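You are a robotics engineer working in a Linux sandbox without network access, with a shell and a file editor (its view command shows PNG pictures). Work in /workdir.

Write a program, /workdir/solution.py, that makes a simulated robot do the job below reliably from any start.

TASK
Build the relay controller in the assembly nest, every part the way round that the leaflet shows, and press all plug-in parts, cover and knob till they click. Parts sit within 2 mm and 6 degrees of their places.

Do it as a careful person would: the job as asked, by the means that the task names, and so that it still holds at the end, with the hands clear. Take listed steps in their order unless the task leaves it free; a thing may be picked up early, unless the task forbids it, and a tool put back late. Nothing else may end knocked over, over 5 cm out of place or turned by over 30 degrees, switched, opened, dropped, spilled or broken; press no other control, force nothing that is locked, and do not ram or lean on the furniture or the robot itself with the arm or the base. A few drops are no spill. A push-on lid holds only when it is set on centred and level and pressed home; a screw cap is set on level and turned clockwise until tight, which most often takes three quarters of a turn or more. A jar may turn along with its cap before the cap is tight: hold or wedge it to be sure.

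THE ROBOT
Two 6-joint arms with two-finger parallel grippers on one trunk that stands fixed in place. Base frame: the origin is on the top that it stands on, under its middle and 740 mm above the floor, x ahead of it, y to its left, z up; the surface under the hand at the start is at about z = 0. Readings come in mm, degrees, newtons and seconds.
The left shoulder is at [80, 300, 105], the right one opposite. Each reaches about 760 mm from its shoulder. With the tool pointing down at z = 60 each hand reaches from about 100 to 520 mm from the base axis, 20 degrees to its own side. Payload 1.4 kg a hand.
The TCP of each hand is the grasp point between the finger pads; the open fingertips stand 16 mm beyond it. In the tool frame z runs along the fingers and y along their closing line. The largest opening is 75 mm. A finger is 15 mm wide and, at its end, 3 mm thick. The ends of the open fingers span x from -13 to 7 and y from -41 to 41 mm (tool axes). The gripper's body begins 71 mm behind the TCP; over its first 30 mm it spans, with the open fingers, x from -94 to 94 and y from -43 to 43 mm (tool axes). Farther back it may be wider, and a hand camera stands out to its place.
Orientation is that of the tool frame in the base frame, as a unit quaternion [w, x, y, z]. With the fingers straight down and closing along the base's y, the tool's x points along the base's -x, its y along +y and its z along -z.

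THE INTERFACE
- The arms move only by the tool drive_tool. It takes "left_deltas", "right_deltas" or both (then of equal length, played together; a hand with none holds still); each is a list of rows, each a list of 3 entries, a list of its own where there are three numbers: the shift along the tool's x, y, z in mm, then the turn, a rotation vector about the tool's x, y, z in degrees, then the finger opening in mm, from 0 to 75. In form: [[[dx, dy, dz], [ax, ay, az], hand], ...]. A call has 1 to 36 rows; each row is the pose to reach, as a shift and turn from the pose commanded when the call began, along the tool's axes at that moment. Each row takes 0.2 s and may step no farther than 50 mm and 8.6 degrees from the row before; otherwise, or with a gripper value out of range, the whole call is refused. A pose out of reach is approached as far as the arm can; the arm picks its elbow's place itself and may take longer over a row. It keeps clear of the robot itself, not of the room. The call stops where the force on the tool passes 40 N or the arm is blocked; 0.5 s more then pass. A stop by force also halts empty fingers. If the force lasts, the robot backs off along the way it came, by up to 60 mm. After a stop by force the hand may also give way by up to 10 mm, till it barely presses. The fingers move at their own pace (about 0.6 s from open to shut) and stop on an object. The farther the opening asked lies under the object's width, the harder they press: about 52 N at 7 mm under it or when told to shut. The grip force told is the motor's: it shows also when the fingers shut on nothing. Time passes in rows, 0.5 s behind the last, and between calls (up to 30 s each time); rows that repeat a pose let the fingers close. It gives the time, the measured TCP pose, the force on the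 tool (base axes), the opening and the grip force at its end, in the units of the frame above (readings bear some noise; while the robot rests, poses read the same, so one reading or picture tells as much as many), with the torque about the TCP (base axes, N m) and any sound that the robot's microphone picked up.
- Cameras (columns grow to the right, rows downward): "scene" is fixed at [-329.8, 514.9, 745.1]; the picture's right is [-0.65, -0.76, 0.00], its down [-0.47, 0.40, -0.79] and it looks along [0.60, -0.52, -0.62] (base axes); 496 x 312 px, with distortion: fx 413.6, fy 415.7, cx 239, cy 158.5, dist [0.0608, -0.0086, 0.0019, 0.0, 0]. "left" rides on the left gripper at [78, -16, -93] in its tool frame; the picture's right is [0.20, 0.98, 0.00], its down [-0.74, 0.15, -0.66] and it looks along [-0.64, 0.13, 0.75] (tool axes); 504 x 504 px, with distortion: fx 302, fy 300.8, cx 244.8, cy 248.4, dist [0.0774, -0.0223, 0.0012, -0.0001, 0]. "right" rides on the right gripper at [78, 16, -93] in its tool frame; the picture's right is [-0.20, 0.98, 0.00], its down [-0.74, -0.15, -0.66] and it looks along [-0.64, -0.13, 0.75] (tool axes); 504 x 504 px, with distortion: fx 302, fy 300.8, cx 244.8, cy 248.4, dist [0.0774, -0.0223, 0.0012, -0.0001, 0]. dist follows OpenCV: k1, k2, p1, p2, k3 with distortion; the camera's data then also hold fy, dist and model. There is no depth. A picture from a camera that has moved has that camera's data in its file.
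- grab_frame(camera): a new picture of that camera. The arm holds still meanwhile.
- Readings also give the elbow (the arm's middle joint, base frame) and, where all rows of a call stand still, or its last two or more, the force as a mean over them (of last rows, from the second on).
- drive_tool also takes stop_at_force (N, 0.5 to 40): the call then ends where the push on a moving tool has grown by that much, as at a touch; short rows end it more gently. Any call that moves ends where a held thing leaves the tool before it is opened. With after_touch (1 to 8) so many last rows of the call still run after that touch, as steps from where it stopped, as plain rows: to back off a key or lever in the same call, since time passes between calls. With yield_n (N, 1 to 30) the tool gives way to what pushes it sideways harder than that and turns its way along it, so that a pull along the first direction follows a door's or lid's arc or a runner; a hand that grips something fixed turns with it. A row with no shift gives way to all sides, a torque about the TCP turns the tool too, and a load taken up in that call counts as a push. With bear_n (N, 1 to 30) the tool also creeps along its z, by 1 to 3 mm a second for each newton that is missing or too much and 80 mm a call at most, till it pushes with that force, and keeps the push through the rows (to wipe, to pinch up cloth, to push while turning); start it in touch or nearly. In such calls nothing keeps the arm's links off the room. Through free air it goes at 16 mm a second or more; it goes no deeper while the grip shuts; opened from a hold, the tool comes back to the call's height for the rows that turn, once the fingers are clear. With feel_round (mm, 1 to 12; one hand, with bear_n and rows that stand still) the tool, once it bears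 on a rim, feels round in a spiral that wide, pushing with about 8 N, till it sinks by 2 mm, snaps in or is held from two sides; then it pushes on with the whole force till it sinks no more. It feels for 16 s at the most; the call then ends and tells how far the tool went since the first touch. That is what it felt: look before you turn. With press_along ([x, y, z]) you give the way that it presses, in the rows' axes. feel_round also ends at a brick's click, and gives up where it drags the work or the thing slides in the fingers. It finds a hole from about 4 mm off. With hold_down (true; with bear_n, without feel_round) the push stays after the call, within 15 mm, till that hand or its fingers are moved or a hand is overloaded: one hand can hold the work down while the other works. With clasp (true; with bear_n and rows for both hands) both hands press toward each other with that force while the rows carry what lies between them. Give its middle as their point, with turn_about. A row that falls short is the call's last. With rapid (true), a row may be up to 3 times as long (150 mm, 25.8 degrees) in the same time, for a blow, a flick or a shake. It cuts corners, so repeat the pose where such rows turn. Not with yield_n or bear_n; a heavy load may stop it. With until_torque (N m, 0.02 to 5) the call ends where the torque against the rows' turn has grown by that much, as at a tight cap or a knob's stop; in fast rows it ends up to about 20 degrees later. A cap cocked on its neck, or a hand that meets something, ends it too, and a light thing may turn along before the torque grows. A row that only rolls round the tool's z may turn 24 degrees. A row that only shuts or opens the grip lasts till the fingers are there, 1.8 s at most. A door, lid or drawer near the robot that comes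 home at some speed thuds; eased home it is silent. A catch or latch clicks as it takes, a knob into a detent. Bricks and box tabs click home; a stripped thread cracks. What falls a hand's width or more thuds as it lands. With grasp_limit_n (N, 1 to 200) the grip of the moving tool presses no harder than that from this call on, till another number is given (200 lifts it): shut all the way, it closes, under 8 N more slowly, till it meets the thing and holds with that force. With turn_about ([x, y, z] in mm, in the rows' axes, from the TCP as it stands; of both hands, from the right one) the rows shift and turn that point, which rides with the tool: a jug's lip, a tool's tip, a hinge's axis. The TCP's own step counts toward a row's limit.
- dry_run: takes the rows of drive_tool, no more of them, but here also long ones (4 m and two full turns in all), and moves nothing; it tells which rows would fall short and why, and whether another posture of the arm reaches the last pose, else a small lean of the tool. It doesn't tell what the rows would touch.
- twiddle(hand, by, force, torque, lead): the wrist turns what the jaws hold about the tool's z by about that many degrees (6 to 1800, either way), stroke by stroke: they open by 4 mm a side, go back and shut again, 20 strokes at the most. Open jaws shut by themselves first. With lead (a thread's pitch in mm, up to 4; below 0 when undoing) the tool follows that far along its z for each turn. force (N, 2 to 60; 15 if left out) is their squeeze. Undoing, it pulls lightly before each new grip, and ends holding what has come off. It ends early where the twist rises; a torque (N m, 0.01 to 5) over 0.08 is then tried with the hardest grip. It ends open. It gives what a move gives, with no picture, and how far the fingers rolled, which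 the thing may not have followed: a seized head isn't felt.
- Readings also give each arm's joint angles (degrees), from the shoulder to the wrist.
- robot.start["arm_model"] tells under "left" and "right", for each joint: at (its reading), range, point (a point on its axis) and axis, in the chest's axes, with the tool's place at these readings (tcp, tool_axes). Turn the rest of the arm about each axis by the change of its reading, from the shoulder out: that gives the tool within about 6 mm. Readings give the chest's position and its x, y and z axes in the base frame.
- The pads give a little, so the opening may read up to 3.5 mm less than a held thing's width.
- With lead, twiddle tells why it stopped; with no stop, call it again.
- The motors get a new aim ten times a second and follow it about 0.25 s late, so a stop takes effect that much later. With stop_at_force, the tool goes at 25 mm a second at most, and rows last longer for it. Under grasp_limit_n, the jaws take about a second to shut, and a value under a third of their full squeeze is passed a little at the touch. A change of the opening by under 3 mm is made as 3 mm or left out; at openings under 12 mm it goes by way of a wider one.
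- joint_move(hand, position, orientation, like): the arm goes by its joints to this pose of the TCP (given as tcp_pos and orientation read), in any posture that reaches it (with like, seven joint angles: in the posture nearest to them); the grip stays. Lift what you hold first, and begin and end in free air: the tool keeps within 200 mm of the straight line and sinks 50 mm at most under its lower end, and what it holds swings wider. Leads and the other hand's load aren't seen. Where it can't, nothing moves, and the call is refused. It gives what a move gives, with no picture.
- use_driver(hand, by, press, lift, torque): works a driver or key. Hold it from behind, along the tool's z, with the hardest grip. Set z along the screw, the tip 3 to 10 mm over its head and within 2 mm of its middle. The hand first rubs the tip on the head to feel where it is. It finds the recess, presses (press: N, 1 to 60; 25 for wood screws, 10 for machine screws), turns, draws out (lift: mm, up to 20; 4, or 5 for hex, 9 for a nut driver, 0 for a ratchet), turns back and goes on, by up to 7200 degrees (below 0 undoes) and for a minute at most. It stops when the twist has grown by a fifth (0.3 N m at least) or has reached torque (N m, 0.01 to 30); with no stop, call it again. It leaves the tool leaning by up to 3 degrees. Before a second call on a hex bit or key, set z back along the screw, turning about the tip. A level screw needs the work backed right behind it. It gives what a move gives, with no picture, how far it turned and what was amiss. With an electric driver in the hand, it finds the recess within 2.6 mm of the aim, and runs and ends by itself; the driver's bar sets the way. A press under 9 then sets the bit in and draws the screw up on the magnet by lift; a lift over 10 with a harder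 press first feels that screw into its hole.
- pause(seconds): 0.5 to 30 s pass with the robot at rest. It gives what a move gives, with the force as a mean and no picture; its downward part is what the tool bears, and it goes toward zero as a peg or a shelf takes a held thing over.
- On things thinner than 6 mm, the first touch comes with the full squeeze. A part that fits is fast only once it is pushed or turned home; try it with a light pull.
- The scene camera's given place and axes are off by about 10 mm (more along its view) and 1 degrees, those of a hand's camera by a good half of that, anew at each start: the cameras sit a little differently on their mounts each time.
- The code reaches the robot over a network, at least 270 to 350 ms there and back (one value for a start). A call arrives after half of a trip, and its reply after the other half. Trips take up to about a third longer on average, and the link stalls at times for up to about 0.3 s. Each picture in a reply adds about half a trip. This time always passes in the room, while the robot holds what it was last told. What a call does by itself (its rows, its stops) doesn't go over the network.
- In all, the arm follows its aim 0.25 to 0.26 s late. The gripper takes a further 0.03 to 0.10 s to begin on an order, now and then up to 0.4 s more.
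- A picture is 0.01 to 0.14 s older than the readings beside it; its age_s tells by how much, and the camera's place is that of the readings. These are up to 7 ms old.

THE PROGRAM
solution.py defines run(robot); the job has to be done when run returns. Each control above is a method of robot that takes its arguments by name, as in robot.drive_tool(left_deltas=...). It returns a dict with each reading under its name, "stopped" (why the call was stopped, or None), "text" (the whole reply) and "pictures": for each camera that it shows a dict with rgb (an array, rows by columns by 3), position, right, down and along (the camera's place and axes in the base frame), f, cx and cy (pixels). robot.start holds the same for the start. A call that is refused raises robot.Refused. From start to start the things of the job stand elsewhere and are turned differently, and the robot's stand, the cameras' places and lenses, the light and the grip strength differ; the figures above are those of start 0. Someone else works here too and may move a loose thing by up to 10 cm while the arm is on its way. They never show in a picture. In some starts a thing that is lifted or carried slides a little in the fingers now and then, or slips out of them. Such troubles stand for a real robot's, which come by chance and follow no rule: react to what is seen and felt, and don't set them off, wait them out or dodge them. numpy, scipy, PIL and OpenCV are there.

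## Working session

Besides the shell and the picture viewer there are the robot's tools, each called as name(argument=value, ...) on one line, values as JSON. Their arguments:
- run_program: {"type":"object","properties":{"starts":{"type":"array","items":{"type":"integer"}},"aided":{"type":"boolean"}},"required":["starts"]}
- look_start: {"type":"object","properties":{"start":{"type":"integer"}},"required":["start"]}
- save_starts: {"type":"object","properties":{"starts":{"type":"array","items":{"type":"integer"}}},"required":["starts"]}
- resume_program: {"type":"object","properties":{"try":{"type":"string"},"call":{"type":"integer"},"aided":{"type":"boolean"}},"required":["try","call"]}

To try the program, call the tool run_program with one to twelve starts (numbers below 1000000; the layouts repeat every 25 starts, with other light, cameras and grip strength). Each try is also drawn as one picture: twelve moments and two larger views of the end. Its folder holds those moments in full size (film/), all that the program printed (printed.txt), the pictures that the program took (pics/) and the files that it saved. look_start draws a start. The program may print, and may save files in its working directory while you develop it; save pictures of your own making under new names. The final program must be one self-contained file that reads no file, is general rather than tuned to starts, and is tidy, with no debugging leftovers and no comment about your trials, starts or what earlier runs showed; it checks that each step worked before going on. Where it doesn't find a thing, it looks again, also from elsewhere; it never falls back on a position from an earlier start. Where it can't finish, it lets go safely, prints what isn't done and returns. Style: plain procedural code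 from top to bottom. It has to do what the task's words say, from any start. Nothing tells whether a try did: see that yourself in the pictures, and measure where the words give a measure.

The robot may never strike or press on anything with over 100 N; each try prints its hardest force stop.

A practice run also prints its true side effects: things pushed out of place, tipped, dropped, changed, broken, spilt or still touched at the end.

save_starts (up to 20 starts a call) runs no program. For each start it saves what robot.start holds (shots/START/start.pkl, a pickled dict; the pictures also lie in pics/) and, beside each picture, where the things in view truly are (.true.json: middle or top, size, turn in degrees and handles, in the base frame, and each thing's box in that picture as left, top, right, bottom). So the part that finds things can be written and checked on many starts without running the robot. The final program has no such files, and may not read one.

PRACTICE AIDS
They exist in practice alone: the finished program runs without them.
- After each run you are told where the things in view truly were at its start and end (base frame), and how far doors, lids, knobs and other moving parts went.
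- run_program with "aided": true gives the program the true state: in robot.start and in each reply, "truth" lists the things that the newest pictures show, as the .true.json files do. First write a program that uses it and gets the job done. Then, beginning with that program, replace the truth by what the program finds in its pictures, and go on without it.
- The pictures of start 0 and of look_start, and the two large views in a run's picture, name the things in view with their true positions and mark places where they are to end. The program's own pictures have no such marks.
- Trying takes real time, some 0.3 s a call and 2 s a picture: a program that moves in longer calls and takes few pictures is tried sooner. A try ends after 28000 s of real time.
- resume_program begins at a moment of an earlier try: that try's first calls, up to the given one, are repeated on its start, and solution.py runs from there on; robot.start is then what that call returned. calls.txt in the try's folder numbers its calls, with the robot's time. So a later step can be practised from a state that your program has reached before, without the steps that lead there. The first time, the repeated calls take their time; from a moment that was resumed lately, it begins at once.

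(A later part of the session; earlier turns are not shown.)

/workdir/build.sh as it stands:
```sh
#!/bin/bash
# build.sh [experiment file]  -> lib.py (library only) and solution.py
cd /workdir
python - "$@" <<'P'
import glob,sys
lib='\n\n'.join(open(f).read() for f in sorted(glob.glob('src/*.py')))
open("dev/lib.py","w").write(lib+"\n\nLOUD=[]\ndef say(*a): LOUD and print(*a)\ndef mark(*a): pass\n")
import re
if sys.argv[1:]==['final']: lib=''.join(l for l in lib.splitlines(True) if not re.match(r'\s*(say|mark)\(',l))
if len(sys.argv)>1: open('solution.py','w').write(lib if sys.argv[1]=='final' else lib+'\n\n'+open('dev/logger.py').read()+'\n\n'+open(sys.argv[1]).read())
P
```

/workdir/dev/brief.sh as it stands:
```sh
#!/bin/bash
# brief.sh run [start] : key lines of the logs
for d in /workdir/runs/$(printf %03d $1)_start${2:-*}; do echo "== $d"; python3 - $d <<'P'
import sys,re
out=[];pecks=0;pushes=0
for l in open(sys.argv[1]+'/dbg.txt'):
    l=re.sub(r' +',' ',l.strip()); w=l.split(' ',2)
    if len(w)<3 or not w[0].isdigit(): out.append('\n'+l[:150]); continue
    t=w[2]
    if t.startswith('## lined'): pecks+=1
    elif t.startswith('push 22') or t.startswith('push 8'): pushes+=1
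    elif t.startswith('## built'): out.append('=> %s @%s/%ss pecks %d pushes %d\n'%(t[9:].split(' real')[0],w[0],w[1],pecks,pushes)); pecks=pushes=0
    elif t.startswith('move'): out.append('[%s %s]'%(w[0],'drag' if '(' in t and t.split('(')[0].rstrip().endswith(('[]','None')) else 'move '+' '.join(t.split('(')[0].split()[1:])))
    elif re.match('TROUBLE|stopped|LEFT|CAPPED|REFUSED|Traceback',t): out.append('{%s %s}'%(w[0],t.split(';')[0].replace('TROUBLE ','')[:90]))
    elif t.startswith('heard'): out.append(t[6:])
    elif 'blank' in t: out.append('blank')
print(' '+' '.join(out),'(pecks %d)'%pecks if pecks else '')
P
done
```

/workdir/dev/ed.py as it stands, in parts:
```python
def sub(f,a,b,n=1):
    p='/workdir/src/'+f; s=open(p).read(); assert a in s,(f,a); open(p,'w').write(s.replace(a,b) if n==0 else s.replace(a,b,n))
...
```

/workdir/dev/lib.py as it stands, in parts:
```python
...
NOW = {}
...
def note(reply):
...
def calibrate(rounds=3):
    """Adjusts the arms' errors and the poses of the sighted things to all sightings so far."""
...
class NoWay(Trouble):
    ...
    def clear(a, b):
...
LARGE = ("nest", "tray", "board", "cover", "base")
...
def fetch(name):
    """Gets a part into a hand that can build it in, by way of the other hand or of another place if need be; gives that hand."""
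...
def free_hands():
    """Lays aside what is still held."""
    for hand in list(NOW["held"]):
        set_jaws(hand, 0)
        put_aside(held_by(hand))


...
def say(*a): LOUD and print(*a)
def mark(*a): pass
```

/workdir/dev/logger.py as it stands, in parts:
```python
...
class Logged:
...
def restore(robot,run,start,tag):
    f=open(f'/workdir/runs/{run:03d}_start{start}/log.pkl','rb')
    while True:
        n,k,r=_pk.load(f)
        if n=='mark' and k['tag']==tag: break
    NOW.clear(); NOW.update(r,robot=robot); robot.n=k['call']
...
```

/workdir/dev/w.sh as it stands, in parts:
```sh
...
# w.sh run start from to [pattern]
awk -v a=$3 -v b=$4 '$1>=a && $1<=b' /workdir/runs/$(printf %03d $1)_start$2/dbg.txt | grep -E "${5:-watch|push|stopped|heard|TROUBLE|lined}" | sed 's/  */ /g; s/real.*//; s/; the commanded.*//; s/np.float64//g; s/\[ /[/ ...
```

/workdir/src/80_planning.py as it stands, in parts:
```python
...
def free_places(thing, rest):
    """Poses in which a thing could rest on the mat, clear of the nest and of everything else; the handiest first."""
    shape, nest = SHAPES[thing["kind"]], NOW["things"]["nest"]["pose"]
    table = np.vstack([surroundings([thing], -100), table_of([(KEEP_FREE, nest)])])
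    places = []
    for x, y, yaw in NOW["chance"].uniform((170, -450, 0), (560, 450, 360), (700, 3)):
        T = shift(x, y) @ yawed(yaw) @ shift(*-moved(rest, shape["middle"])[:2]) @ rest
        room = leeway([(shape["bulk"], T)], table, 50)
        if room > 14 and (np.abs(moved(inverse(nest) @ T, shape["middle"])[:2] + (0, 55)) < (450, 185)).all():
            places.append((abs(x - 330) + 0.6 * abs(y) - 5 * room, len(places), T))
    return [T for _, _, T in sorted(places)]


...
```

```bash
cd /workdir; for d in runs/028_*; do echo "== $d"; grep -E "dropped|RECOV|NO DROP|TROUBLE| move |carry|blank|stopped|Trace|Error| flat " $d/dbg.txt | sed 's/np.float64//g; s/array//g; s/ real.*//; s/flat .*\] \[/up [/; s/\.[0-9]\{5,\}//g' | awk '{$2=""; print}' | cut -c1-60 | sed 's/  */ /g' | tr '\n' ';' | sed 's/blank 0\.[0-9]*/bl/g' | cut -c1-2000; echo; done
```

```text
== runs/028_start501
24 up [ 0. -0.01 1. ];37 ## dropped cover;41 up [-0. -0.01 1. ];41 carry cover ('left', 20) None;49 carry cover ('left', 0) None;49 RECOVERED cover 0;51 move cover ('left', 0, ([256.43, 447.94, 0. ])) False;60 up [ 0. -0.02 1. ];72 ## dropped display;76 up [ 0. -0.02 1. ];76 carry display ('right', 18) None;84 carry display ('right', 0) None;84 RECOVERED display 0;86 move display ('right', 0, ([ 437.63, -240.9 , 0. ])) Fal;96 up [-0.01 -0.02 1. ];107 ## dropped display;111 up [ 0. -0.02 1. ];111 carry display ('right', 18) None;119 carry display ('right', 0) None;119 RECOVERED display 0;121 move display ('right', 0, ([ 430.19, -218.39, 0. ])) Fa;130 up [-0. 0. 1.];143 ## dropped knob;153 up [ 1. 0. -0.01];153 carry knob None None;153 move knob ('left', (17), ([397.25, 95.98, 10.77])) Fals;170 up [ 1. 0. -0.01];170 carry knob None None;170 move knob ('left', (32), ([270.19, 315.8 , 2.89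])) Fals;187 up [-0. 0. 1.];187 carry knob ('left', 0) None;195 carry knob ('left', 0) None;195 RECOVERED knob 0;197 move knob ('left', 0, ([409.89, 94.02, 0. ])) False;

== runs/028_start511
24 up [ 0. -0. 1.];35 ## dropped cover;39 up [ 0. -0.01 1. ];39 carry cover ('left', 6) None;47 carry cover ('left', 0) None;47 RECOVERED cover 0;49 move cover ('left', 0, ([382.23, 354.74, 0. ])) False;58 up [ 0. -0. 1.];69 ## dropped display;75 up [ 0.01 -0.96 -0.28];75 carry display ('left', 30) 0;83 carry display ('left', 0) 0;94 carry display ('right', 0) None;94 RECOVERED display 0;96 move display ('right', 0, ([405.93, 18.16, 0. ])) False;106 up [ 0. -0.01 1. ];117 ## dropped display;121 up [-0. -0.01 1. ];121 carry display ('left', 10) None;130 carry display ('left', 0) None;130 RECOVERED display 0;132 move display ('left', 0, ([422.91, 90.67, 0. ])) False;141 up [-0. -0.01 1. ];154 ## dropped knob;159 up [-0. 0. -1.];159 carry knob None None;159 move knob ('left', (31), ([405.52, -41.98, 15.87])) Fal;177 up [-1. -0. 0.01];177 carry knob None None;177 move knob ('right', (47), ([ 404.99, -179.9 , 2.89])) F;196 up [0. 0. 1.];196 carry knob ('right', 0) None;204 carry knob ('right', 0) None;204 RECOVERED knob 0;206 move knob ('right', 0, ([423.85, -1.85, 0. ])) False;

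== runs/028_start513
24 up [-0. -0. 1.];35 ## dropped cover;39 up [-0. 0. 1.];39 carry cover ('left', 6) None;47 carry cover ('left', 0) None;47 RECOVERED cover 0;49 move cover ('left', 0, ([415.65, 93.3 , 0. ])) False;58 up [ 0.01 -0.01 1. ];72 ## dropped display;77 up [ 0.01 -0.01 1. ];77 carry display ('left', 18) None;85 carry display ('left', 0) None;85 RECOVERED display 0;87 move display ('left', 0, ([257.1 , 122.36, 0. ])) False;96 up [-0. -0. 1.];108 ## dropped display;112 up [-0.01 -0. 1. ];112 carry display ('left', 16) None;120 carry display ('left', 0) None;120 RECOVERED display 0;122 move display ('left', 0, ([229.18, 218.43, 2.5 ])) Fals;131 up [0. 0. 1.];146 ## dropped knob;148 knob bl;150 knob bl;161 up [0. 0. 1.];161 carry knob ('left', 18) None;169 carry knob ('left', 0) None;169 RECOVERED knob 0;171 move knob ('left', 0, ([305.69, 101.4 , 0. ])) False;

== runs/028_start519
24 up [0.01 0.01 1. ];33 NO DROP cover no place to drop;35 move cover ('left', 0, ([196.97, 379.42, 0. ])) False;44 up [-0.01 -0.01 1. ];55 ## dropped display;59 up [ 0.01 -0.42 -0.91];59 carry display ('right', 17) 6;67 carry display ('right', 0) 6;81 carry display ('left', 0) None;81 RECOVERED display 0;83 move display ('left', 0, ([406.73, 11.8 , 0. ])) False;95 up [ 0.01 -0. 1. ];106 ## dropped display;110 up [ 0. -0.01 1. ];110 carry display ('left', 10) None;118 carry display ('left', 0) None;118 RECOVERED display 0;120 move display ('left', 0, ([396.98, 44.28, 0. ])) False;129 up [-0. -0. 1.];140 ## dropped knob;144 up [1. 0. 0.];144 carry knob None None;144 move knob ('right', (31), ([408.45, -85.59, 7.42])) Fal;162 up [-0. 0. 1.];162 carry knob ('right', 6) None;170 carry knob ('right', 0) None;170 RECOVERED knob 0;172 move knob ('right', 0, ([406.54, -55.13, 0. ])) False;

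== runs/028_start520
26 up [0. 0.01 1. ];37 ## dropped cover;41 up [-0. -0. 1.];41 carry cover ('left', 0) None;50 carry cover ('left', 0) None;50 RECOVERED cover 0;52 move cover ('left', 0, ([417.92, 222.67, 0. ])) False;62 up [-0. 0. 1.];74 ## dropped display;76 display bl;80 up [-0. -0.01 1. ];80 carry display ('left', 3) None;90 carry display ('left', 0) None;90 RECOVERED display 0;92 move display ('left', 0, ([171.86, -3.84, 0. ])) False;102 up [-0.01 -0.01 1. ];115 ## dropped display;123 up [ 0.01 -0.01 1. ];123 carry display ('left', 0) None;131 carry display ('left', 0) None;131 RECOVERED display 0;133 move display ('left', 0, ([409.2 , -22.79, 0. ])) False;142 up [0. 0. 1.];151 NO DROP knob no place to drop;153 move knob ('right', 0, ([175.98, -1.39, 0. ])) False;

== runs/028_start522
24 up [ 0. -0.01 1. ];35 ## dropped cover;39 up [ 0. -0. 1.];39 carry cover None None;39 move cover ('left', (0), ([255.47, 339.06, 0. ])) False;56 up [ 0. -0. 1.];56 carry cover ('left', 12) None;64 carry cover ('left', 0) None;64 RECOVERED cover 0;66 move cover ('left', 0, ([276.62, 373.25, 0. ])) False;75 up [ 0.01 -0. 1. ];86 ## dropped display;91 up [-0. -0.02 1. ];91 carry display ('left', 26) None;99 carry display ('left', 0) None;99 RECOVERED display 0;101 move display ('left', 0, ([181.93, -23.33, 0. ])) False;111 up [-0.01 -0. 1. ];123 ## dropped display;127 up [ 0. -0. 1.];127 carry display ('right', 0) None;137 carry display ('right', 0) None;137 RECOVERED display 0;139 move display ('right', 0, ([181.14, -8.75, 0. ])) False;148 up [ 0. -0. 1.];159 ## dropped knob;163 up [ 0. -0. 1.];163 carry knob ('right', 10) None;171 carry knob ('right', 0) None;171 RECOVERED knob 0;173 move knob ('right', 0, ([195.52, 42.6 , 0. ])) False;
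```

```bash
cd /workdir; cat > exp/resume.py <<'E'
def run(robot):
    robot=Logged(robot); restore(robot,27,513,'dropped cover'); note(robot.start); NOW['misses'].clear()
    for name in ['cover','display']:
        for attempt in range(2):
            try:
                NOW['doubt']=12*attempt+12; calibrate(); free_hands()
                hand=fetch(name); say('RECOVERED',name,attempt); mark('held '+name); free_hands(); break
            except (Trouble,robot.Refused) as t: say('TROUBLE',t); mark('trouble '+name)
    mark('end')
E
./build.sh exp/resume.py
```

```text
(no output)
```

resume_program(try="027_start513", call=222)

```text
start 513: the program ran to its end; ended at 618 s after 69 calls; force stops 0; side effects: none; picture: runs/029_start513/film.png
truly, at the start (base frame, mm): dark grey housing base middle [90.0, 127.0, 7.0], turned 163.0 degrees; blue main board middle [361.0, 247.0, 13.0], turned -93.0 degrees; yellow plug-in relay middle [417.0, -346.0, 7.0], turned -132.0 degrees; teal plug-in relay middle [197.0, -304.0, 7.0], turned 28.0 degrees; yellow plug-in relay middle [453.0, -82.0, 7.0], turned 139.0 degrees; red fuse carrier middle [348.0, -67.0, 13.0], turned -20.0 degrees; green terminal plug middle [212.0, 3.0, 7.0], turned 0.0 degrees; orange terminal plug middle [440.0, -231.0, 7.0], turned -25.0 degrees; small display board middle [487.0, -453.0, 18.0], turned -86.0 degrees; pale grey housing cover middle [441.0, 197.0, 20.0], turned -86.0 degrees; black knob middle [535.0, -336.0, 8.0], turned 87.0 degrees; foam kit tray middle [300.0, -340.0, 7.0], turned -90.0 degrees; controller leaflet middle [606.0, -90.0, 133.0], turned -88.0 degrees; finished goods bin middle [635.0, -570.0, 30.0], turned -90.0 degrees
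truly, at the end (base frame, mm): dark grey housing base middle [90.0, 136.0, 7.0], turned 168.0 degrees; blue main board middle [361.0, 247.0, 13.0], turned -93.0 degrees; yellow plug-in relay middle [417.0, -346.0, 7.0], turned -132.0 degrees; teal plug-in relay middle [197.0, -304.0, 7.0], turned 28.0 degrees; red fuse carrier middle [348.0, -67.0, 13.0], turned -20.0 degrees; orange terminal plug middle [440.0, -231.0, 7.0], turned -25.0 degrees; small display board middle [426.0, 28.0, 18.0], turned -19.0 degrees; pale grey housing cover middle [174.0, -17.0, 24.0], turned -78.0 degrees; black knob middle [406.0, -27.0, 8.0], turned -163.0 degrees; controller leaflet middle [606.0, -90.0, 133.0], turned -88.0 degrees; foam kit tray middle [300.0, -340.0, 7.0], turned -90.0 degrees
```

```bash
cd /workdir; grep -v settled runs/029_start513/dbg.txt | cut -c1-140 | sed 's/np.float64//g; s/array//g'
```

```text
 223   479    short by 8
 226   481    cover 1 left q 0.88 lead 184 [227.8 254.   23.5] [-0.01 -1.    0.  ]
 228   486    cover 2 left q 0.88 lead 2292 [228.  253.6  24.9] [-0.01 -1.   -0.  ]
 228   486    flat True 0.88 [228.1 253.5  25.1] [-0. -1. -0.]
 228   486 carry cover ('left', 34) 6
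 228   486 ## plan cover real 12 cpu 5
 230   491    sight q 0.89 [513]
 230   491    hover [-1.1 -1.1  0.3 -0.6  0.6 -0.4]
 234   497    closed [-0.1  0.3  0.8  0.  -0.2  0. ] 37.7 38.3
 236   499    held q 0.88 [0.88] [-0.5  0.1 -0.4 -0.2 -0.  -0.1] 2
 236   499 carry cover ('left', 0) 2
 237   504    short by 8
 240   507    held q 0.87 [0.87] [-0.5  0.2  0.1 -0.1 -0.2  0.2] 2
 242   514    sight q 0.79 [594]
 242   514    hover [ 1.6  1.4  3.3 -1.1  1.8 -0.2]
 246   520    closed [-0.4  1.3 -0.1 -0.1 -0.1 -0.4] 55.5 56
 249   523    held q 0.73 [0.73] [-0.9  0.3 -0.   0.5  0.  -0. ] 2
 249   523 carry cover ('right', 0) None
 249   523 RECOVERED cover 0
 249   523 ## held cover real 56 cpu 6
 251   526 move cover ('right', 0, ([171.2 , -23.58,  58.73])) False
 254   535    held q 0.74 [0.74] [ 0.1 -0.4  0.  -0.1  0.   0.2] 2
 261   548    display 1 left q 0.82 lead 4 [172.8 230.6  26.2] [-0.09 -0.42 -0.9 ]
 263   558    display 2 left q 0.70 lead 200 [172.4 231.5  26.5] [-0.04 -0.41 -0.91]
 263   558    flat True 0.70 [172.7 231.6  27.6] [ 0.   -0.43 -0.9 ]
 263   558 carry display ('left', 63) 3
 263   558 ## plan display real 91 cpu 10
 265   565    sight q 0.67 [297]
 265   565    hover [ 0.6  0.5 -0.6 -0.3  0.4  0.1]
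 269   571    closed [ 0.2 -0.  -0.2  0.2  0.1 -0.1] 38.9 40
 271   573    held q 0.64 [0.64] [ 0.4 -0.  -0.8 -0.2 -0.1  0.1] 12
 271   573 carry display ('left', 0) 6
 274   586    held q 0.66 [0.66] [ 0.8  0.  -0.5 -0.2  0.   0.1] 12
 276   593    sight q 0.79 [319]
 276   593    hover [-1.3 -1.5  4.6 -0.7 -0.1 -0.6]
 280   599    closed [-0.2  0.1 -0.4 -0.2  0.   0.2] 42.9 44
 283   601    held q 0.73 [0.73] [ 0.6  0.2  1.2 -0.4  0.1  0.5] 2
 283   601 carry display ('right', 0) None
 283   601 RECOVERED display 0
 283   601 ## held display real 131 cpu 12
 285   604 move display ('right', 0, ([415.35,  27.68,   0.  ])) False
 288   613    held q 0.83 [0.83] [ 0.4 -1.1 -1.3  0.1  0.1 -0.9] 2
 291   618 ## end real 145 cpu 12
```

View /workdir/runs/029_start513/film.png

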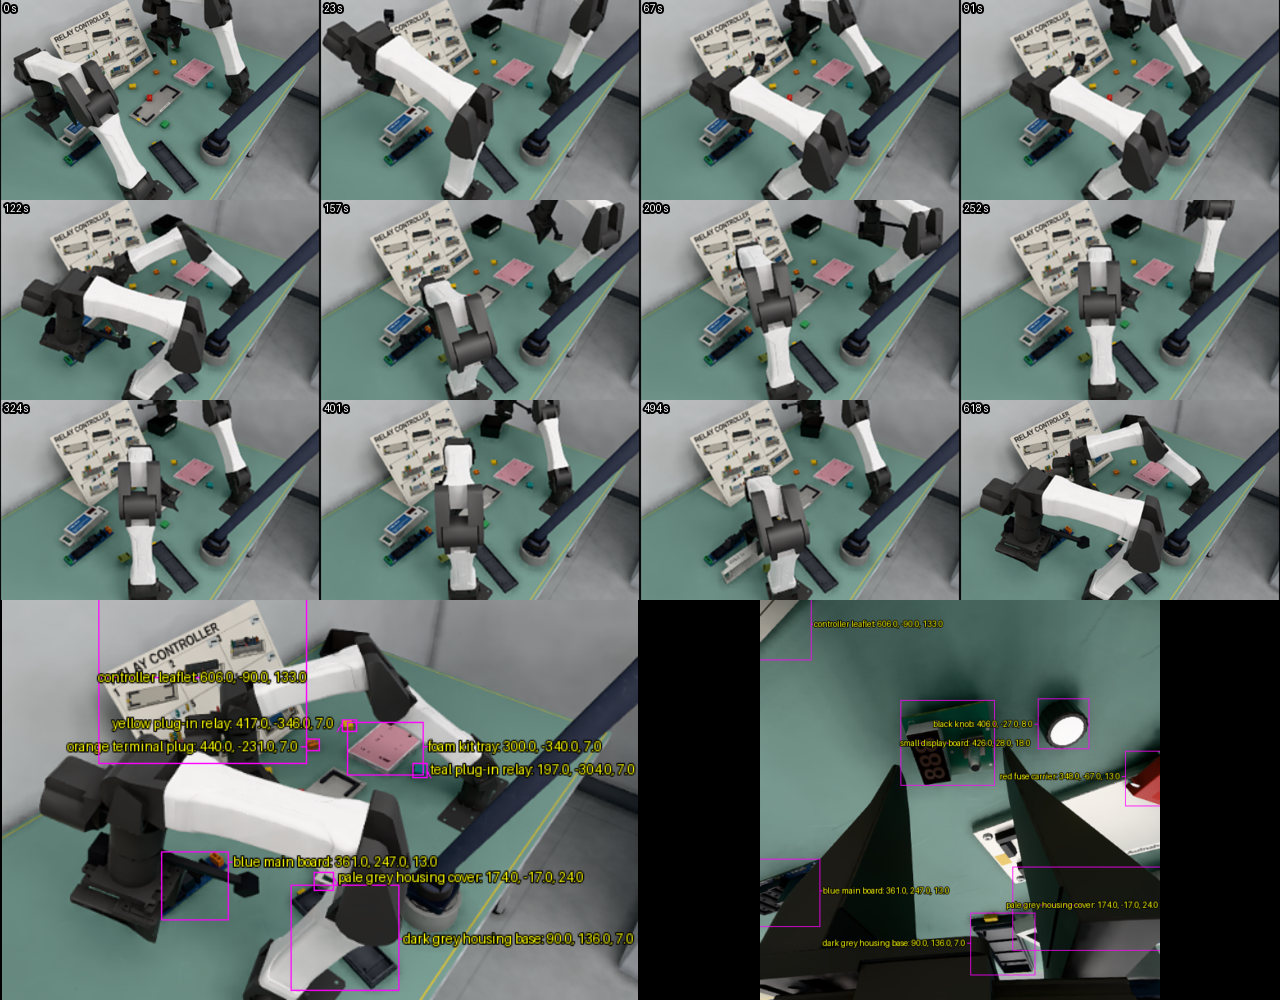

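```bash
cd /workdir/dev; python - <<'E'
from ed import *
sub('80_planning.py','(560, 450, 360), (700, 3)):','(560, 450, 360), (2500 if thing["kind"] in LARGE else 700, 3)):')
E
cd ..; cat src/10_geometry.py src/20_arms.py; sed -n 1,20p src/50_calibration.py; sed -n 1,14p src/90_job.py
```

```text
"""Builds the relay controller in the assembly nest.

Lengths are in mm and angles in radians unless degrees are named. A pose is a 4 x 4 matrix.
The world frame is the robot's base frame, levelled so that the mat lies at z = 0.
"""
import itertools

import cv2
import numpy as np
from scipy.linalg import block_diag
from scipy.spatial import ConvexHull
from scipy.spatial.transform import Rotation


# ---------------------------------------------------------------- poses

def pose(rotation=None, place=(0, 0, 0)):
    T = np.eye(4)
    if rotation is not None:
        T[:3, :3] = rotation
    T[:3, 3] = place
    return T


def shift(x=0, y=0, z=0):
    return pose(None, (x, y, z))


def twist(step):
    """The pose of a shift (first three numbers) and a rotation vector (last three)."""
    return pose(Rotation.from_rotvec(step[3:]).as_matrix(), step[:3])


def untwist(T):
    return np.concatenate([T[:3, 3], Rotation.from_matrix(T[:3, :3]).as_rotvec()])


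def hinge(axis, angle, place=(0, 0, 0)):
    """A turn about coordinate axis 0, 1 or 2."""
    T = pose(None, place)
    i, j = (axis + 1) % 3, (axis + 2) % 3
    T[i, i] = T[j, j] = np.cos(angle)
    T[j, i] = np.sin(angle)
    T[i, j] = -T[j, i]
    return T


def pitched(degrees):
    return hinge(1, np.radians(degrees))


def yawed(degrees):
    return hinge(2, np.radians(degrees))


def inverse(T):
    return pose(T[:3, :3].T, -T[:3, :3].T @ T[:3, 3])


def adjoint(T):
    """The matrix that turns a small twist in the frame T into the same twist in T's parent frame."""
    matrix = np.kron(np.eye(2), T[:3, :3])
    matrix[:3, 3:] = np.cross(T[:3, 3], T[:3, :3].T).T
    return matrix


def variances(spread):
    """Three spreads in mm and three in degrees, squared."""
    return np.concatenate([spread[:3], np.radians(spread[3:])]) ** 2.0


def moved(T, points):
    return points @ T[:3, :3].T + T[:3, 3]


def raised(T, height):
    return shift(z=height) @ T


def apart(A, B):
    """Distance in mm and angle in degrees between two poses."""
    step = untwist(inverse(A) @ B)
    return np.linalg.norm(step[:3]), np.degrees(np.linalg.norm(step[3:]))


def unit(vectors):
    return vectors / np.maximum(np.linalg.norm(vectors, axis=-1, keepdims=True), 1e-9)


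def nearest_rotation(matrix):
    u, _, vt = np.linalg.svd(matrix)
    return u @ vt
# ---------------------------------------------------------------- the arms

SIDE = {"left": 1, "right": -1}
OTHER = {"left": "right", "right": "left"}
LOWEST = np.radians([-148, -88, 2, -88, 2, -118])
HIGHEST = np.radians([173, 118, 175, 88, 178, 118])
JOINT_AXES = [2, 1, 1, 1, 0, 2]
SHOULDER, UPPER_ARM, FOREARM, WRIST, HAND = 20, 264, (-60, 0, 245), 74, (44, 0, 166.3)
LINK_MASSES = [(1, (0, 0, 132), 1.4), (2, (-30, 0, 122), 1.0), (3, (0, 0, 37), 0.45),
               (5, (0, 0, 16), 0.4), (5, (9, 0, 86), 0.8)]
MOUNT = {hand: pose(nearest_rotation(np.array([[0.2027 * s, -0.7387, -0.6428], [0.9792, 0.1529 * s, 0.1330 * s],
                                               [0, -0.6564, 0.7544]])), (77.5, -16 * s, -92.8))
         for hand, s in SIDE.items()}
SAG = np.radians([0, 0.035, 0.1, 0.33, 0.66, 0.07])

# What is learnt about each arm: its stand's pose, joint offsets, sag per N m and the camera's seat.
STAND, OFFSETS, GIVE, SEAT = slice(0, 6), slice(6, 12), slice(12, 18), slice(18, 24)

# Everything that the program knows at the moment; filled in by begin().
NOW = {}


def joint_signs(hand):
    return np.array([-SIDE[hand], 1, 1, 1, -SIDE[hand], -SIDE[hand]])


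def chain(hand, q):
    """The frames of the six joints and of the tool, for an arm that is exactly as read."""
    angles = joint_signs(hand) * (q - [0, 0, 0, 0, np.pi / 2, 0])
    places = [(60, 300 * SIDE[hand], 105), (SHOULDER, 0, 0), (0, 0, UPPER_ARM), FOREARM, (0, 0, WRIST), (0, 0, 0)]
    frames = [np.eye(4)]
    for axis, angle, place in zip(JOINT_AXES, angles, places):
        frames.append(frames[-1] @ hinge(axis, angle, place))
    return np.array(frames[1:] + [frames[-1] @ shift(*HAND)])


def unchain(hand, T, slack=0.0):
    """The joint angles of chain() for a tool pose, or None if it is too far off."""
    wrist = T[:3, 3] - T[:3, :3] @ HAND - (60, 300 * SIDE[hand], 105)
    heading = np.arctan2(wrist[1], wrist[0])
    R = hinge(2, -heading)[:3, :3] @ T[:3, :3]
    pitch = np.arctan2(R[0, 2], R[2, 2])
    out = np.hypot(wrist[0], wrist[1]) - SHOULDER - WRIST * np.sin(pitch)
    up = wrist[2] - WRIST * np.cos(pitch)
    forearm = np.hypot(FOREARM[0], FOREARM[2])
    cosine = (out ** 2 + up ** 2 - UPPER_ARM ** 2 - forearm ** 2) / (2 * UPPER_ARM * forearm)
    if abs(cosine) > 1 + slack:
        return None
    bend = np.arccos(np.clip(cosine, -1, 1))
    lean = np.arctan2(out, up) - np.arctan2(forearm * np.sin(bend), UPPER_ARM + forearm * np.cos(bend))
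    elbow = bend - np.arctan2(FOREARM[0], FOREARM[2])
    nod = (pitch - lean - elbow + np.pi) % (2 * np.pi) - np.pi
    angles = [heading, lean, elbow, nod, np.arcsin(np.clip(-R[1, 2], -1, 1)), np.arctan2(R[1, 0], R[1, 1])]
    return joint_signs(hand) * angles + [0, 0, 0, 0, np.pi / 2, 0]


def joint_axes(hand, frames):
    return frames[np.arange(6), :3, JOINT_AXES] * joint_signs(hand)[:, None]


def gravity_torques(hand, q):
    """N m on each joint from the arm's own weight."""
    frames = chain(hand, q)
    axes = joint_axes(hand, frames)
    torques = np.zeros(6)
    for link, centre, mass in LINK_MASSES:
        lever = (frames[link, :3, :3] @ centre + frames[link, :3, 3] - frames[:6, :3, 3])[:link + 1]
        torques[:link + 1] += 0.00981 * mass * (axes[:link + 1, 1] * lever[:, 0] - axes[:link + 1, 0] * lever[:, 1])
    return torques


def reading_error(hand, q):
    learnt = NOW["learnt"][hand]
    return learnt[OFFSETS] + learnt[GIVE] * gravity_torques(hand, q)


def true_chain(hand, q):
    """Where the joints and the tool are in the world when the joints read q."""
    return twist(NOW["learnt"][hand][STAND]) @ chain(hand, q + reading_error(hand, q))


def tool_pose(hand, q=None):
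    return true_chain(hand, NOW["joints"][hand] if q is None else q)[-1]


def camera_seat(hand):
    return MOUNT[hand] @ twist(NOW["learnt"][hand][SEAT])


def wrist_radius(q):
    """How far the wrist is ahead of the shoulder's upright axis; the robot can't follow a path across that axis."""
    upper, fore, last = np.cumsum(q[1:4])
    return SHOULDER + UPPER_ARM * np.sin(upper) + FOREARM[0] * np.cos(fore) + FOREARM[2] * np.sin(fore) + WRIST * np.sin(last)


def distance_from_shoulder(point, hands=tuple(SIDE)):
    return min(np.hypot(point[0] - 80, point[1] - 300 * SIDE[hand]) for hand in hands)


def spare(q):
    """Degrees left to the nearest joint limit, to an elbow so straight that the arm sways, or to the shoulder's axis."""
    return np.degrees(min((q - LOWEST).min(), (HIGHEST - q).min(), q[2] - np.radians(40), (wrist_radius(q) - 55) / 200))


def joints_for(hand, T, margin=2.0):
    """The joint readings at which the tool truly has pose T, or None if that is out of reach."""
    true = unchain(hand, inverse(twist(NOW["learnt"][hand][STAND])) @ T)
    if true is None or spare(true) < margin - 8:
        return None
    q = true - reading_error(hand, true - reading_error(hand, true))
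    return q if spare(q) >= margin else None


def read_pose(reply, hand):
    w, x, y, z = reply[hand + "_orientation"]
    return pose(Rotation.from_quat([x, y, z, w]).as_matrix(), reply[hand + "_tcp_pos"])


def note(reply):
    NOW["reply"] = reply
    NOW["clicks"] += any(sound in str(reply.get("heard")) for sound in ("snap", "click"))
    say("      heard", reply["heard"]) if "heard" in reply else None
    for hand in SIDE:
        NOW["joints"][hand] = unchain(hand, read_pose(reply, hand), slack=1)
        NOW["gap"][hand] = reply[hand + "_finger_gap"]
    return reply


def in_between(hand, path):
    """The joint path cut up into steps that drive_tool takes as rows, slower near both ends."""
    fine = [a + (b - a) * f for a, b in zip(path, path[1:]) for f in np.arange(1, 41) / 40]
    fine = np.array([path[0]] + fine)
    tools = [chain(hand, q)[-1] for q in fine]
    lengths = [max(mm / 44, degrees / 7.8, 1e-6) for mm, degrees in map(apart, tools, tools[1:])]
    way = np.concatenate([[0], np.cumsum(lengths)])
    steps = np.minimum(1.0, np.minimum(np.arange(1, 999) * 0.4, 1))
    count = next(n for n in range(1, 999) if np.minimum(steps[:n], steps[:n][::-1]).sum() >= way[-1])
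    marks = np.cumsum(np.minimum(steps[:count], steps[:count][::-1]))
    return list(np.stack([np.interp(marks / marks[-1] * way[-1], way, joint) for joint in fine.T], 1))


def send(rows, opening=None, **options):
    """Commands rows of joint angles for one or both hands; tells why the motion was cut short, if it was."""
    for hand, path in rows.items():
        mm, degrees = apart(chain(hand, NOW["command"][hand])[-1], chain(hand, path[0])[-1])
        rows[hand] = [*np.linspace(NOW["command"][hand], path[0], int(max(mm / 45, degrees / 8)) + 2)[1:], *path[1:]]
    count = max(map(len, rows.values()))
    for first in range(0, count, 36):
        arguments, ends = {}, {}
        for hand, path in rows.items():
            if opening is not None:
                NOW["opening"][hand] = opening
            back = inverse(chain(hand, NOW["command"][hand])[-1])
            part = [path[min(i, len(path) - 1)] for i in range(first, min(first + 36, count))]
            steps = [untwist(back @ chain(hand, q)[-1]) for q in part]
            arguments[hand + "_deltas"] = [[s[:3].tolist(), np.degrees(s[3:]).tolist(), float(NOW["opening"][hand])]
                                           for s in steps]
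            ends[hand] = part[-1]
        stopped = note(NOW["robot"].drive_tool(**arguments, **options))["stopped"]
        if stopped:
            say("      stopped:", stopped)
            for hand in rows:
                restate(hand)
            return stopped
        NOW["command"].update(ends)
    return None


def restate(hand):
    """Commands the pose that the hand is read at, so that the robot and the program agree on the command."""
    reply = NOW["reply"]
    NOW["command"][hand], NOW["trim"][hand] = NOW["joints"][hand], np.zeros(6)
    try:
        note(NOW["robot"].joint_move(hand=hand, position=reply[hand + "_tcp_pos"], orientation=reply[hand + "_orientation"],
                                     like=reply[hand + "_joint angles"]))
    except NOW["robot"].Refused as refusal:
        print(f"The {hand} arm keeps its old command: {refusal}")


def begin(robot):
    NOW.clear()
    NOW.update(robot=robot, joints={}, gap={}, opening={}, things={}, held={}, registered={}, sightings=[], misses=[], clicks=0, doubt=0,
               chance=np.random.default_rng(0), balance={hand: np.ones(3) for hand in SIDE}, trim={hand: np.zeros(6) for hand in SIDE},
               learnt={hand: np.concatenate([np.zeros(12), SAG, np.zeros(6)]) for hand in SIDE})
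    note(robot.start)
    NOW["command"] = dict(NOW["joints"])
    NOW["opening"] = {hand: min(75, round(NOW["gap"][hand])) for hand in SIDE}
# ---------------------------------------------------------------- calibration
# The readings are off by degrees, so the arms' errors are learnt from every sighting of a thing at rest.

def first_guess_stiffness():
    own = np.concatenate([variances([2, 2, 2, 0.3, 0.3, 0.3]), np.radians([1.2, 2, 2, 2.5, 2, 1.5]) ** 2, (0.4 * SAG + 1e-5) ** 2,
                          variances([6, 6, 6, 0.45, 0.45, 0.45])])
    shared = np.diag(np.concatenate([variances([0, 0, 10, 1.2, 1.2, 0]), np.zeros(18)]))
    return np.linalg.inv(np.diag(np.tile(own, 2)) + np.kron(np.ones((2, 2)), shared))


def resting_error(thing):
    """How far a thing's middle lies above its height at rest, and how it is tilted."""
    rest, T, middle = thing["rest"], thing["pose"], SHAPES[thing["kind"]]["middle"]
    up = T[:3, :3] @ rest[2, :3]
    return np.array([0, 0, moved(T, middle)[2] - moved(rest, middle)[2], -up[1], up[0], 0])


def calibrate(rounds=3):
    """Adjusts the arms' errors and the poses of the sighted things to all sightings so far."""
    sightings = NOW["sightings"]
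# ---------------------------------------------------------------- the job

# For each part: its seat in the nest's frame; the heights above the seat at which it is lined up, the last one a little
# above where it would be stopped if it missed; and the height below which it must have found its way in.
SEATS = {"base": (shift(z=8), (18, 10.5), 5),
         "board": (shift(z=14), (19, 10.5), 5),
         "yellow relay": (shift(RELAY_XS[0], 0, 16), (16, 9), 5),
         "teal relay": (shift(RELAY_XS[1], 0, 16), (16, 9), 5),
         "second yellow relay": (shift(RELAY_XS[2], 0, 16), (16, 9), 5),
         "fuse": (shift(FUSE_X, 0, 16.3), (16, 9), 4.8),
         "display": (shift(48, 0, 29.5), (17, 9.5), 5.3),
         "cover": (shift(z=16.7), (58, 22, 14), 5),
         "knob": (shift(48, -12, 56), (17, 10), 5.5),
         "orange plug": (shift(88, 0, 23.8), (18, 11), 6.7),
```

```bash
cd /workdir; python - <<'E'
import glob,re,numpy as np,collections
D=collections.defaultdict(list)
for f in sorted(glob.glob('runs/02[2-5]_*/dbg.txt')):
    for l in open(f):
        m=re.match(r'\s*\d+\s+\d+ final (.*?) \[(.*)\]',l)
        if m: D[m[1]].append([float(x) for x in m[2].split()])
np.set_printoptions(precision=1,suppress=True)
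for k,v in D.items():
    v=np.array(v); print(k,len(v),'mean',v.mean(0),'min',v.min(0),'max',v.max(0))
E
grep -B3 -A3 "TROUBLE.*between the fingers" runs/02[2-5]_*/dbg.txt | cut -c1-170 | head -40; ./dev/brief.sh 25 521 | head -8
```

```text
base 30 mean [ 0.2 -0.1  0.4] min [-0.5 -0.5 -0.1] max [1.  0.4 1.1]
board 30 mean [0.2 0.1 0.3] min [-0.7 -0.4 -0.3] max [1.4 0.5 1. ]
yellow relay 30 mean [-0.1  0.1  0.2] min [-1.1 -0.5 -0.4] max [0.9 0.5 1.7]
teal relay 30 mean [-0.8 -0.   0.5] min [-3.  -0.6 -0.5] max [0.9 0.8 3.6]
second yellow relay 30 mean [-0.1 -0.1 -0.4] min [ -2.   -0.7 -16.2] max [11.4  0.9  2. ]
fuse 30 mean [-1.5  0.3  2.1] min [-4.5 -0.6  0.2] max [0.2 1.3 4.3]
display 29 mean [-0.1 -0.   1.1] min [-3.1 -0.5  0.6] max [0.3 0.4 4. ]
cover 27 mean [ 0.1 -0.1  0.7] min [-0.5 -1.5  0.2] max [0.8 0.6 1.2]
knob 25 mean [ 0.2 -0.1 -0.4] min [-0.8 -0.6 -0.9] max [0.7 0.4 0.3]
orange plug 24 mean [-1.4  0.4 -0.9] min [-5.1 -0.2 -9.4] max [2.1 1.3 1. ]
green plug 24 mean [-0.9 -0.4  0.2] min [-5.8 -3.  -3. ] max [21.4  1.2  8.6]
== /workdir/runs/025_start521
 {179 the base doesn't go in} [181 move base] [201 move base] => base @237/357s pecks 11 pushes 11
 [242 move board] => board @291/460s pecks 1 pushes 1
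 [296 move yellow relay] snap => yellow relay @356/598s pecks 1 pushes 1
 snap => teal relay @414/720s pecks 2 pushes 3
 snap => second yellow relay @461/806s pecks 1 pushes 1
 [466 move fuse] snap => fuse @528/931s pecks 1 pushes 1
 snap => display @561/991s pecks 1 pushes 1
```

```bash
cd /workdir; grep -E "final (green plug|orange plug|second yellow relay) \[" runs/02[2-5]_*/dbg.txt | sed 's/runs\///; s/\/dbg.txt//' | awk '{n=0; s=$0; gsub(/.*\[/,"",s); gsub(/\]/,"",s); split(s,a," "); if (a[1]^2>16||a[3]^2>16) print}'; awk '$1>=20 && $1<=240' runs/025_start521/dbg.txt | grep -E "watch|aim|push|held q|carry|closed|move|TROUBLE" | cut -c1-120 | head -70
```

```text
022_start312: 497   942 final orange plug [-4.31  0.49  0.69]
022_start312: 560  1078 final green plug [-4.1  -0.26 -0.41]
024_start407: 565  1027 final orange plug [ 2.1   0.37 -9.39]
024_start408: 580  1191 final green plug [-4.48 -0.48 -3.  ]
024_start413: 684  1357 final green plug [-5.78 -0.24  0.6 ]
024_start414: 630  1231 final green plug [21.38 -3.05  8.6 ]
025_start501: 545  1040 final green plug [-4.27  0.19 -0.23]
025_start503: 483   984 final second yellow relay [ 3.25 -0.13 -8.53]
025_start514: 576  1113 final orange plug [-5.06  0.29  1.03]
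025_start516: 577  1126 final orange plug [ 0.46  1.33 -6.24]
025_start517: 367   697 final second yellow relay [ 11.38   0.87 -16.25]
025_start517: 672  1347 final orange plug [ 0.99  1.28 -8.27]
025_start523: 686  1312 final green plug [-4.04 -0.5   0.59]
  26    56 carry base ('left', 5) None
  32    68    closed [ 1.  -0.4  0.7  0.1  0.3  0.2] 55.3 56
  34    70    held q 0.86 [0.86] [ 0.   0.4  0.1 -0.1 -0.4 -0.1] 2
  34    70 carry base ('left', 0) None
  38    82    watch [-0.3 -1.2 20.4  0.2  0.2 -0.1]
  41    84    watch [ 0.6 -0.4 18.7  0.1  0.1 -0.1]
  48    94 aim [0. 0.]
  51    95    watch [ 1.6  0.5  5.4  0.3 -0.7  0. ]
  52   100    push 8
  55   101    watch [ 1.8  0.4  3.7  0.3 -1.8  0.1]
  58   104    watch [ 1.7  0.2  4.4 -0.9 -2.   0.1]
  61   108 aim [-0.65 -0.19]
  64   110    watch [-0.1 -0.5  5.9  0.5 -0.2  0.2]
  65   115    push 8
  68   116    watch [ 1.4 -0.5  3.7  1.  -1.6  0.2]
  71   119    watch [ 0.7  0.2  4.8 -0.9 -1.7 -0.1]
  78   128 aim [-0.61  0.31]
  81   130    watch [ 0.3 -0.2  5.6  0.8 -0.1 -0. ]
  82   134    push 8
  85   136    watch [ 1.   0.1  3.4  1.5 -1.6 -0.2]
  88   138    watch [ 1.6 -0.3  8.3  2.5 -1.7 -0. ]
  93   145 aim [-1.03  0.43]
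  96   147    watch [ 0.5  0.4  5.4  0.2 -0.6 -0.1]
  97   152    push 8
 100   153    watch [ 0.9  0.3  3.5  0.1 -1.7  0. ]
 103   155    watch [ 0.6  0.   5.3 -2.  -1.8 -0. ]
 104   158 aim [-1.54  0.41]
 107   160    watch [-0.  -0.3  3.7  1.2 -1.4  0.2]
 108   164    push 8
 111   165    watch [ 0.1 -0.4  3.7  1.4 -1.4  0.2]
 115   175    watch [ 0.6  0.1  7.6  1.2 -1.8  0.3]
 121   183 aim [-0.94  0.17]
 124   185    watch [-0.6  0.6  5.9  1.  -0.5 -0.5]
 125   190    push 8
 128   191    watch [ 0.3 -0.   4.   1.5 -1.6 -0.4]
 131   193    watch [ 0.4 -0.5  5.5  1.3 -1.7 -0.4]
 133   197 aim [-0.5   0.08]
 136   199    watch [-0.6  0.3  5.1  0.2 -0.8  0.2]
 137   204    push 8
 140   205    watch [-0.3  0.4  3.5  0.4 -1.7  0.2]
 143   208    watch [-0.3  0.3  6.4  0.2 -1.8  0.2]
 145   212 aim [-0.38 -0.3 ]
 148   214    watch [ 0.2  0.1  4.6  0.3 -1.  -0.1]
 149   218    push 8
 152   219    watch [ 0.4 -0.   3.6  0.5 -1.7 -0.1]
 155   222    watch [ 0.4 -0.1  6.2  0.2 -1.8 -0.1]
 157   226 aim [-0.36 -0.7 ]
 160   228    watch [ 0.2 -0.   4.6  0.4 -1.  -0. ]
 161   232    push 8
 164   233    watch [ 0.5 -0.   3.6  0.4 -1.7 -0. ]
 167   236    watch [ 0.8 -0.2  7.   0.  -1.8 -0.1]
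 170   241 aim [-0.35 -1.11]
 173   243    watch [-0.3 -0.3  5.9  0.3 -0.3 -0.1]
 174   247    push 8
 177   248    watch [ 1.6 -0.2  3.7  0.7 -1.6 -0.2]
 179   252 TROUBLE the base doesn't go in
 181   254 move base ('left', 0, array([320.95, 435.02,   0.  ])) False
 184   264    held q 0.85 [0.85] [-0.1 -0.2 -0.2 -0.4 -0.1 -0.1] 2
 193   282 carry base ('left', 12) None
 199   295    closed [-0.5 -0.4 -0.8 -0.3 -0.2  0.1] 55.4 56
 201   297    held q 0.86 [0.86] [-0.4 -0.2 -2.6 -0.2 -0.2  0.1] 2
 201   297 carry base None None
 201   297 move base ('left', 0, array([328.66, 430.79,   0.  ])) False
 203   299    held q 0.86 [0.86] [-0.3  0.5  0.5 -0.1 -0.1 -0.1] 2
 210   312 carry base ('left', 8) None
 216   326    closed [-1.   0.3 -0.3 -0.   0.1  0. ] 55.3 56
 218   327    held q 0.87 [0.87] [-1.2  0.1 -0.7 -0.2  0.1  0.2] 2
 218   327 carry base ('left', 0) None
 222   339    watch [-1.6 -2.3 22.3  0.5  0.3 -0.2]
 225   342    watch [-0.   0.6 18.5 -0.1  0.   0.1]
```

```bash
cd /workdir; ls; wc -l src/*.py; cat build.sh; cat exp/full.py; grep -n 'say("final"' src/*.py
```

```text
build.sh
dev
exp
pics
runs
shots
solution.py
src
src_ctx5
src_ctx6
src_r20
src_r21
src_r22
src_r24
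src_r25
start0
v
    92 src/10_geometry.py
   187 src/20_arms.py
   197 src/30_shapes.py
    83 src/35_bulk.py
   421 src/40_vision.py
    84 src/50_calibration.py
   217 src/60_motion.py
   316 src/70_finding.py
   240 src/80_planning.py
   171 src/85_handling.py
   329 src/90_job.py
  2337 total
#!/bin/bash
# build.sh [experiment file]  -> lib.py (library only) and solution.py
cd /workdir
python - "$@" <<'P'
import glob,sys
lib='\n\n'.join(open(f).read() for f in sorted(glob.glob('src/*.py')))
open("dev/lib.py","w").write(lib+"\n\nLOUD=[]\ndef say(*a): LOUD and print(*a)\ndef mark(*a): pass\n")
import re
if sys.argv[1:]==['final']: lib=''.join(l for l in lib.splitlines(True) if not re.match(r'\s*(say|mark)\(',l))
if len(sys.argv)>1: open('solution.py','w').write(lib if sys.argv[1]=='final' else lib+'\n\n'+open('dev/logger.py').read()+'\n\n'+open(sys.argv[1]).read())
P
class Capped(BaseException): pass
_send=send
def send(*a,**k):
    if NOW['reply']['t']>CAP: raise Capped()
    return _send(*a,**k)
CAP=2600
_run=run
def run(robot):
    try: _run(Logged(robot))
    except Capped: say('CAPPED')
    except Exception: say(_tb.format_exc())
    mark('end')
src/90_job.py:216:            say("final", name, watch(hand, name).mean(0))
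```

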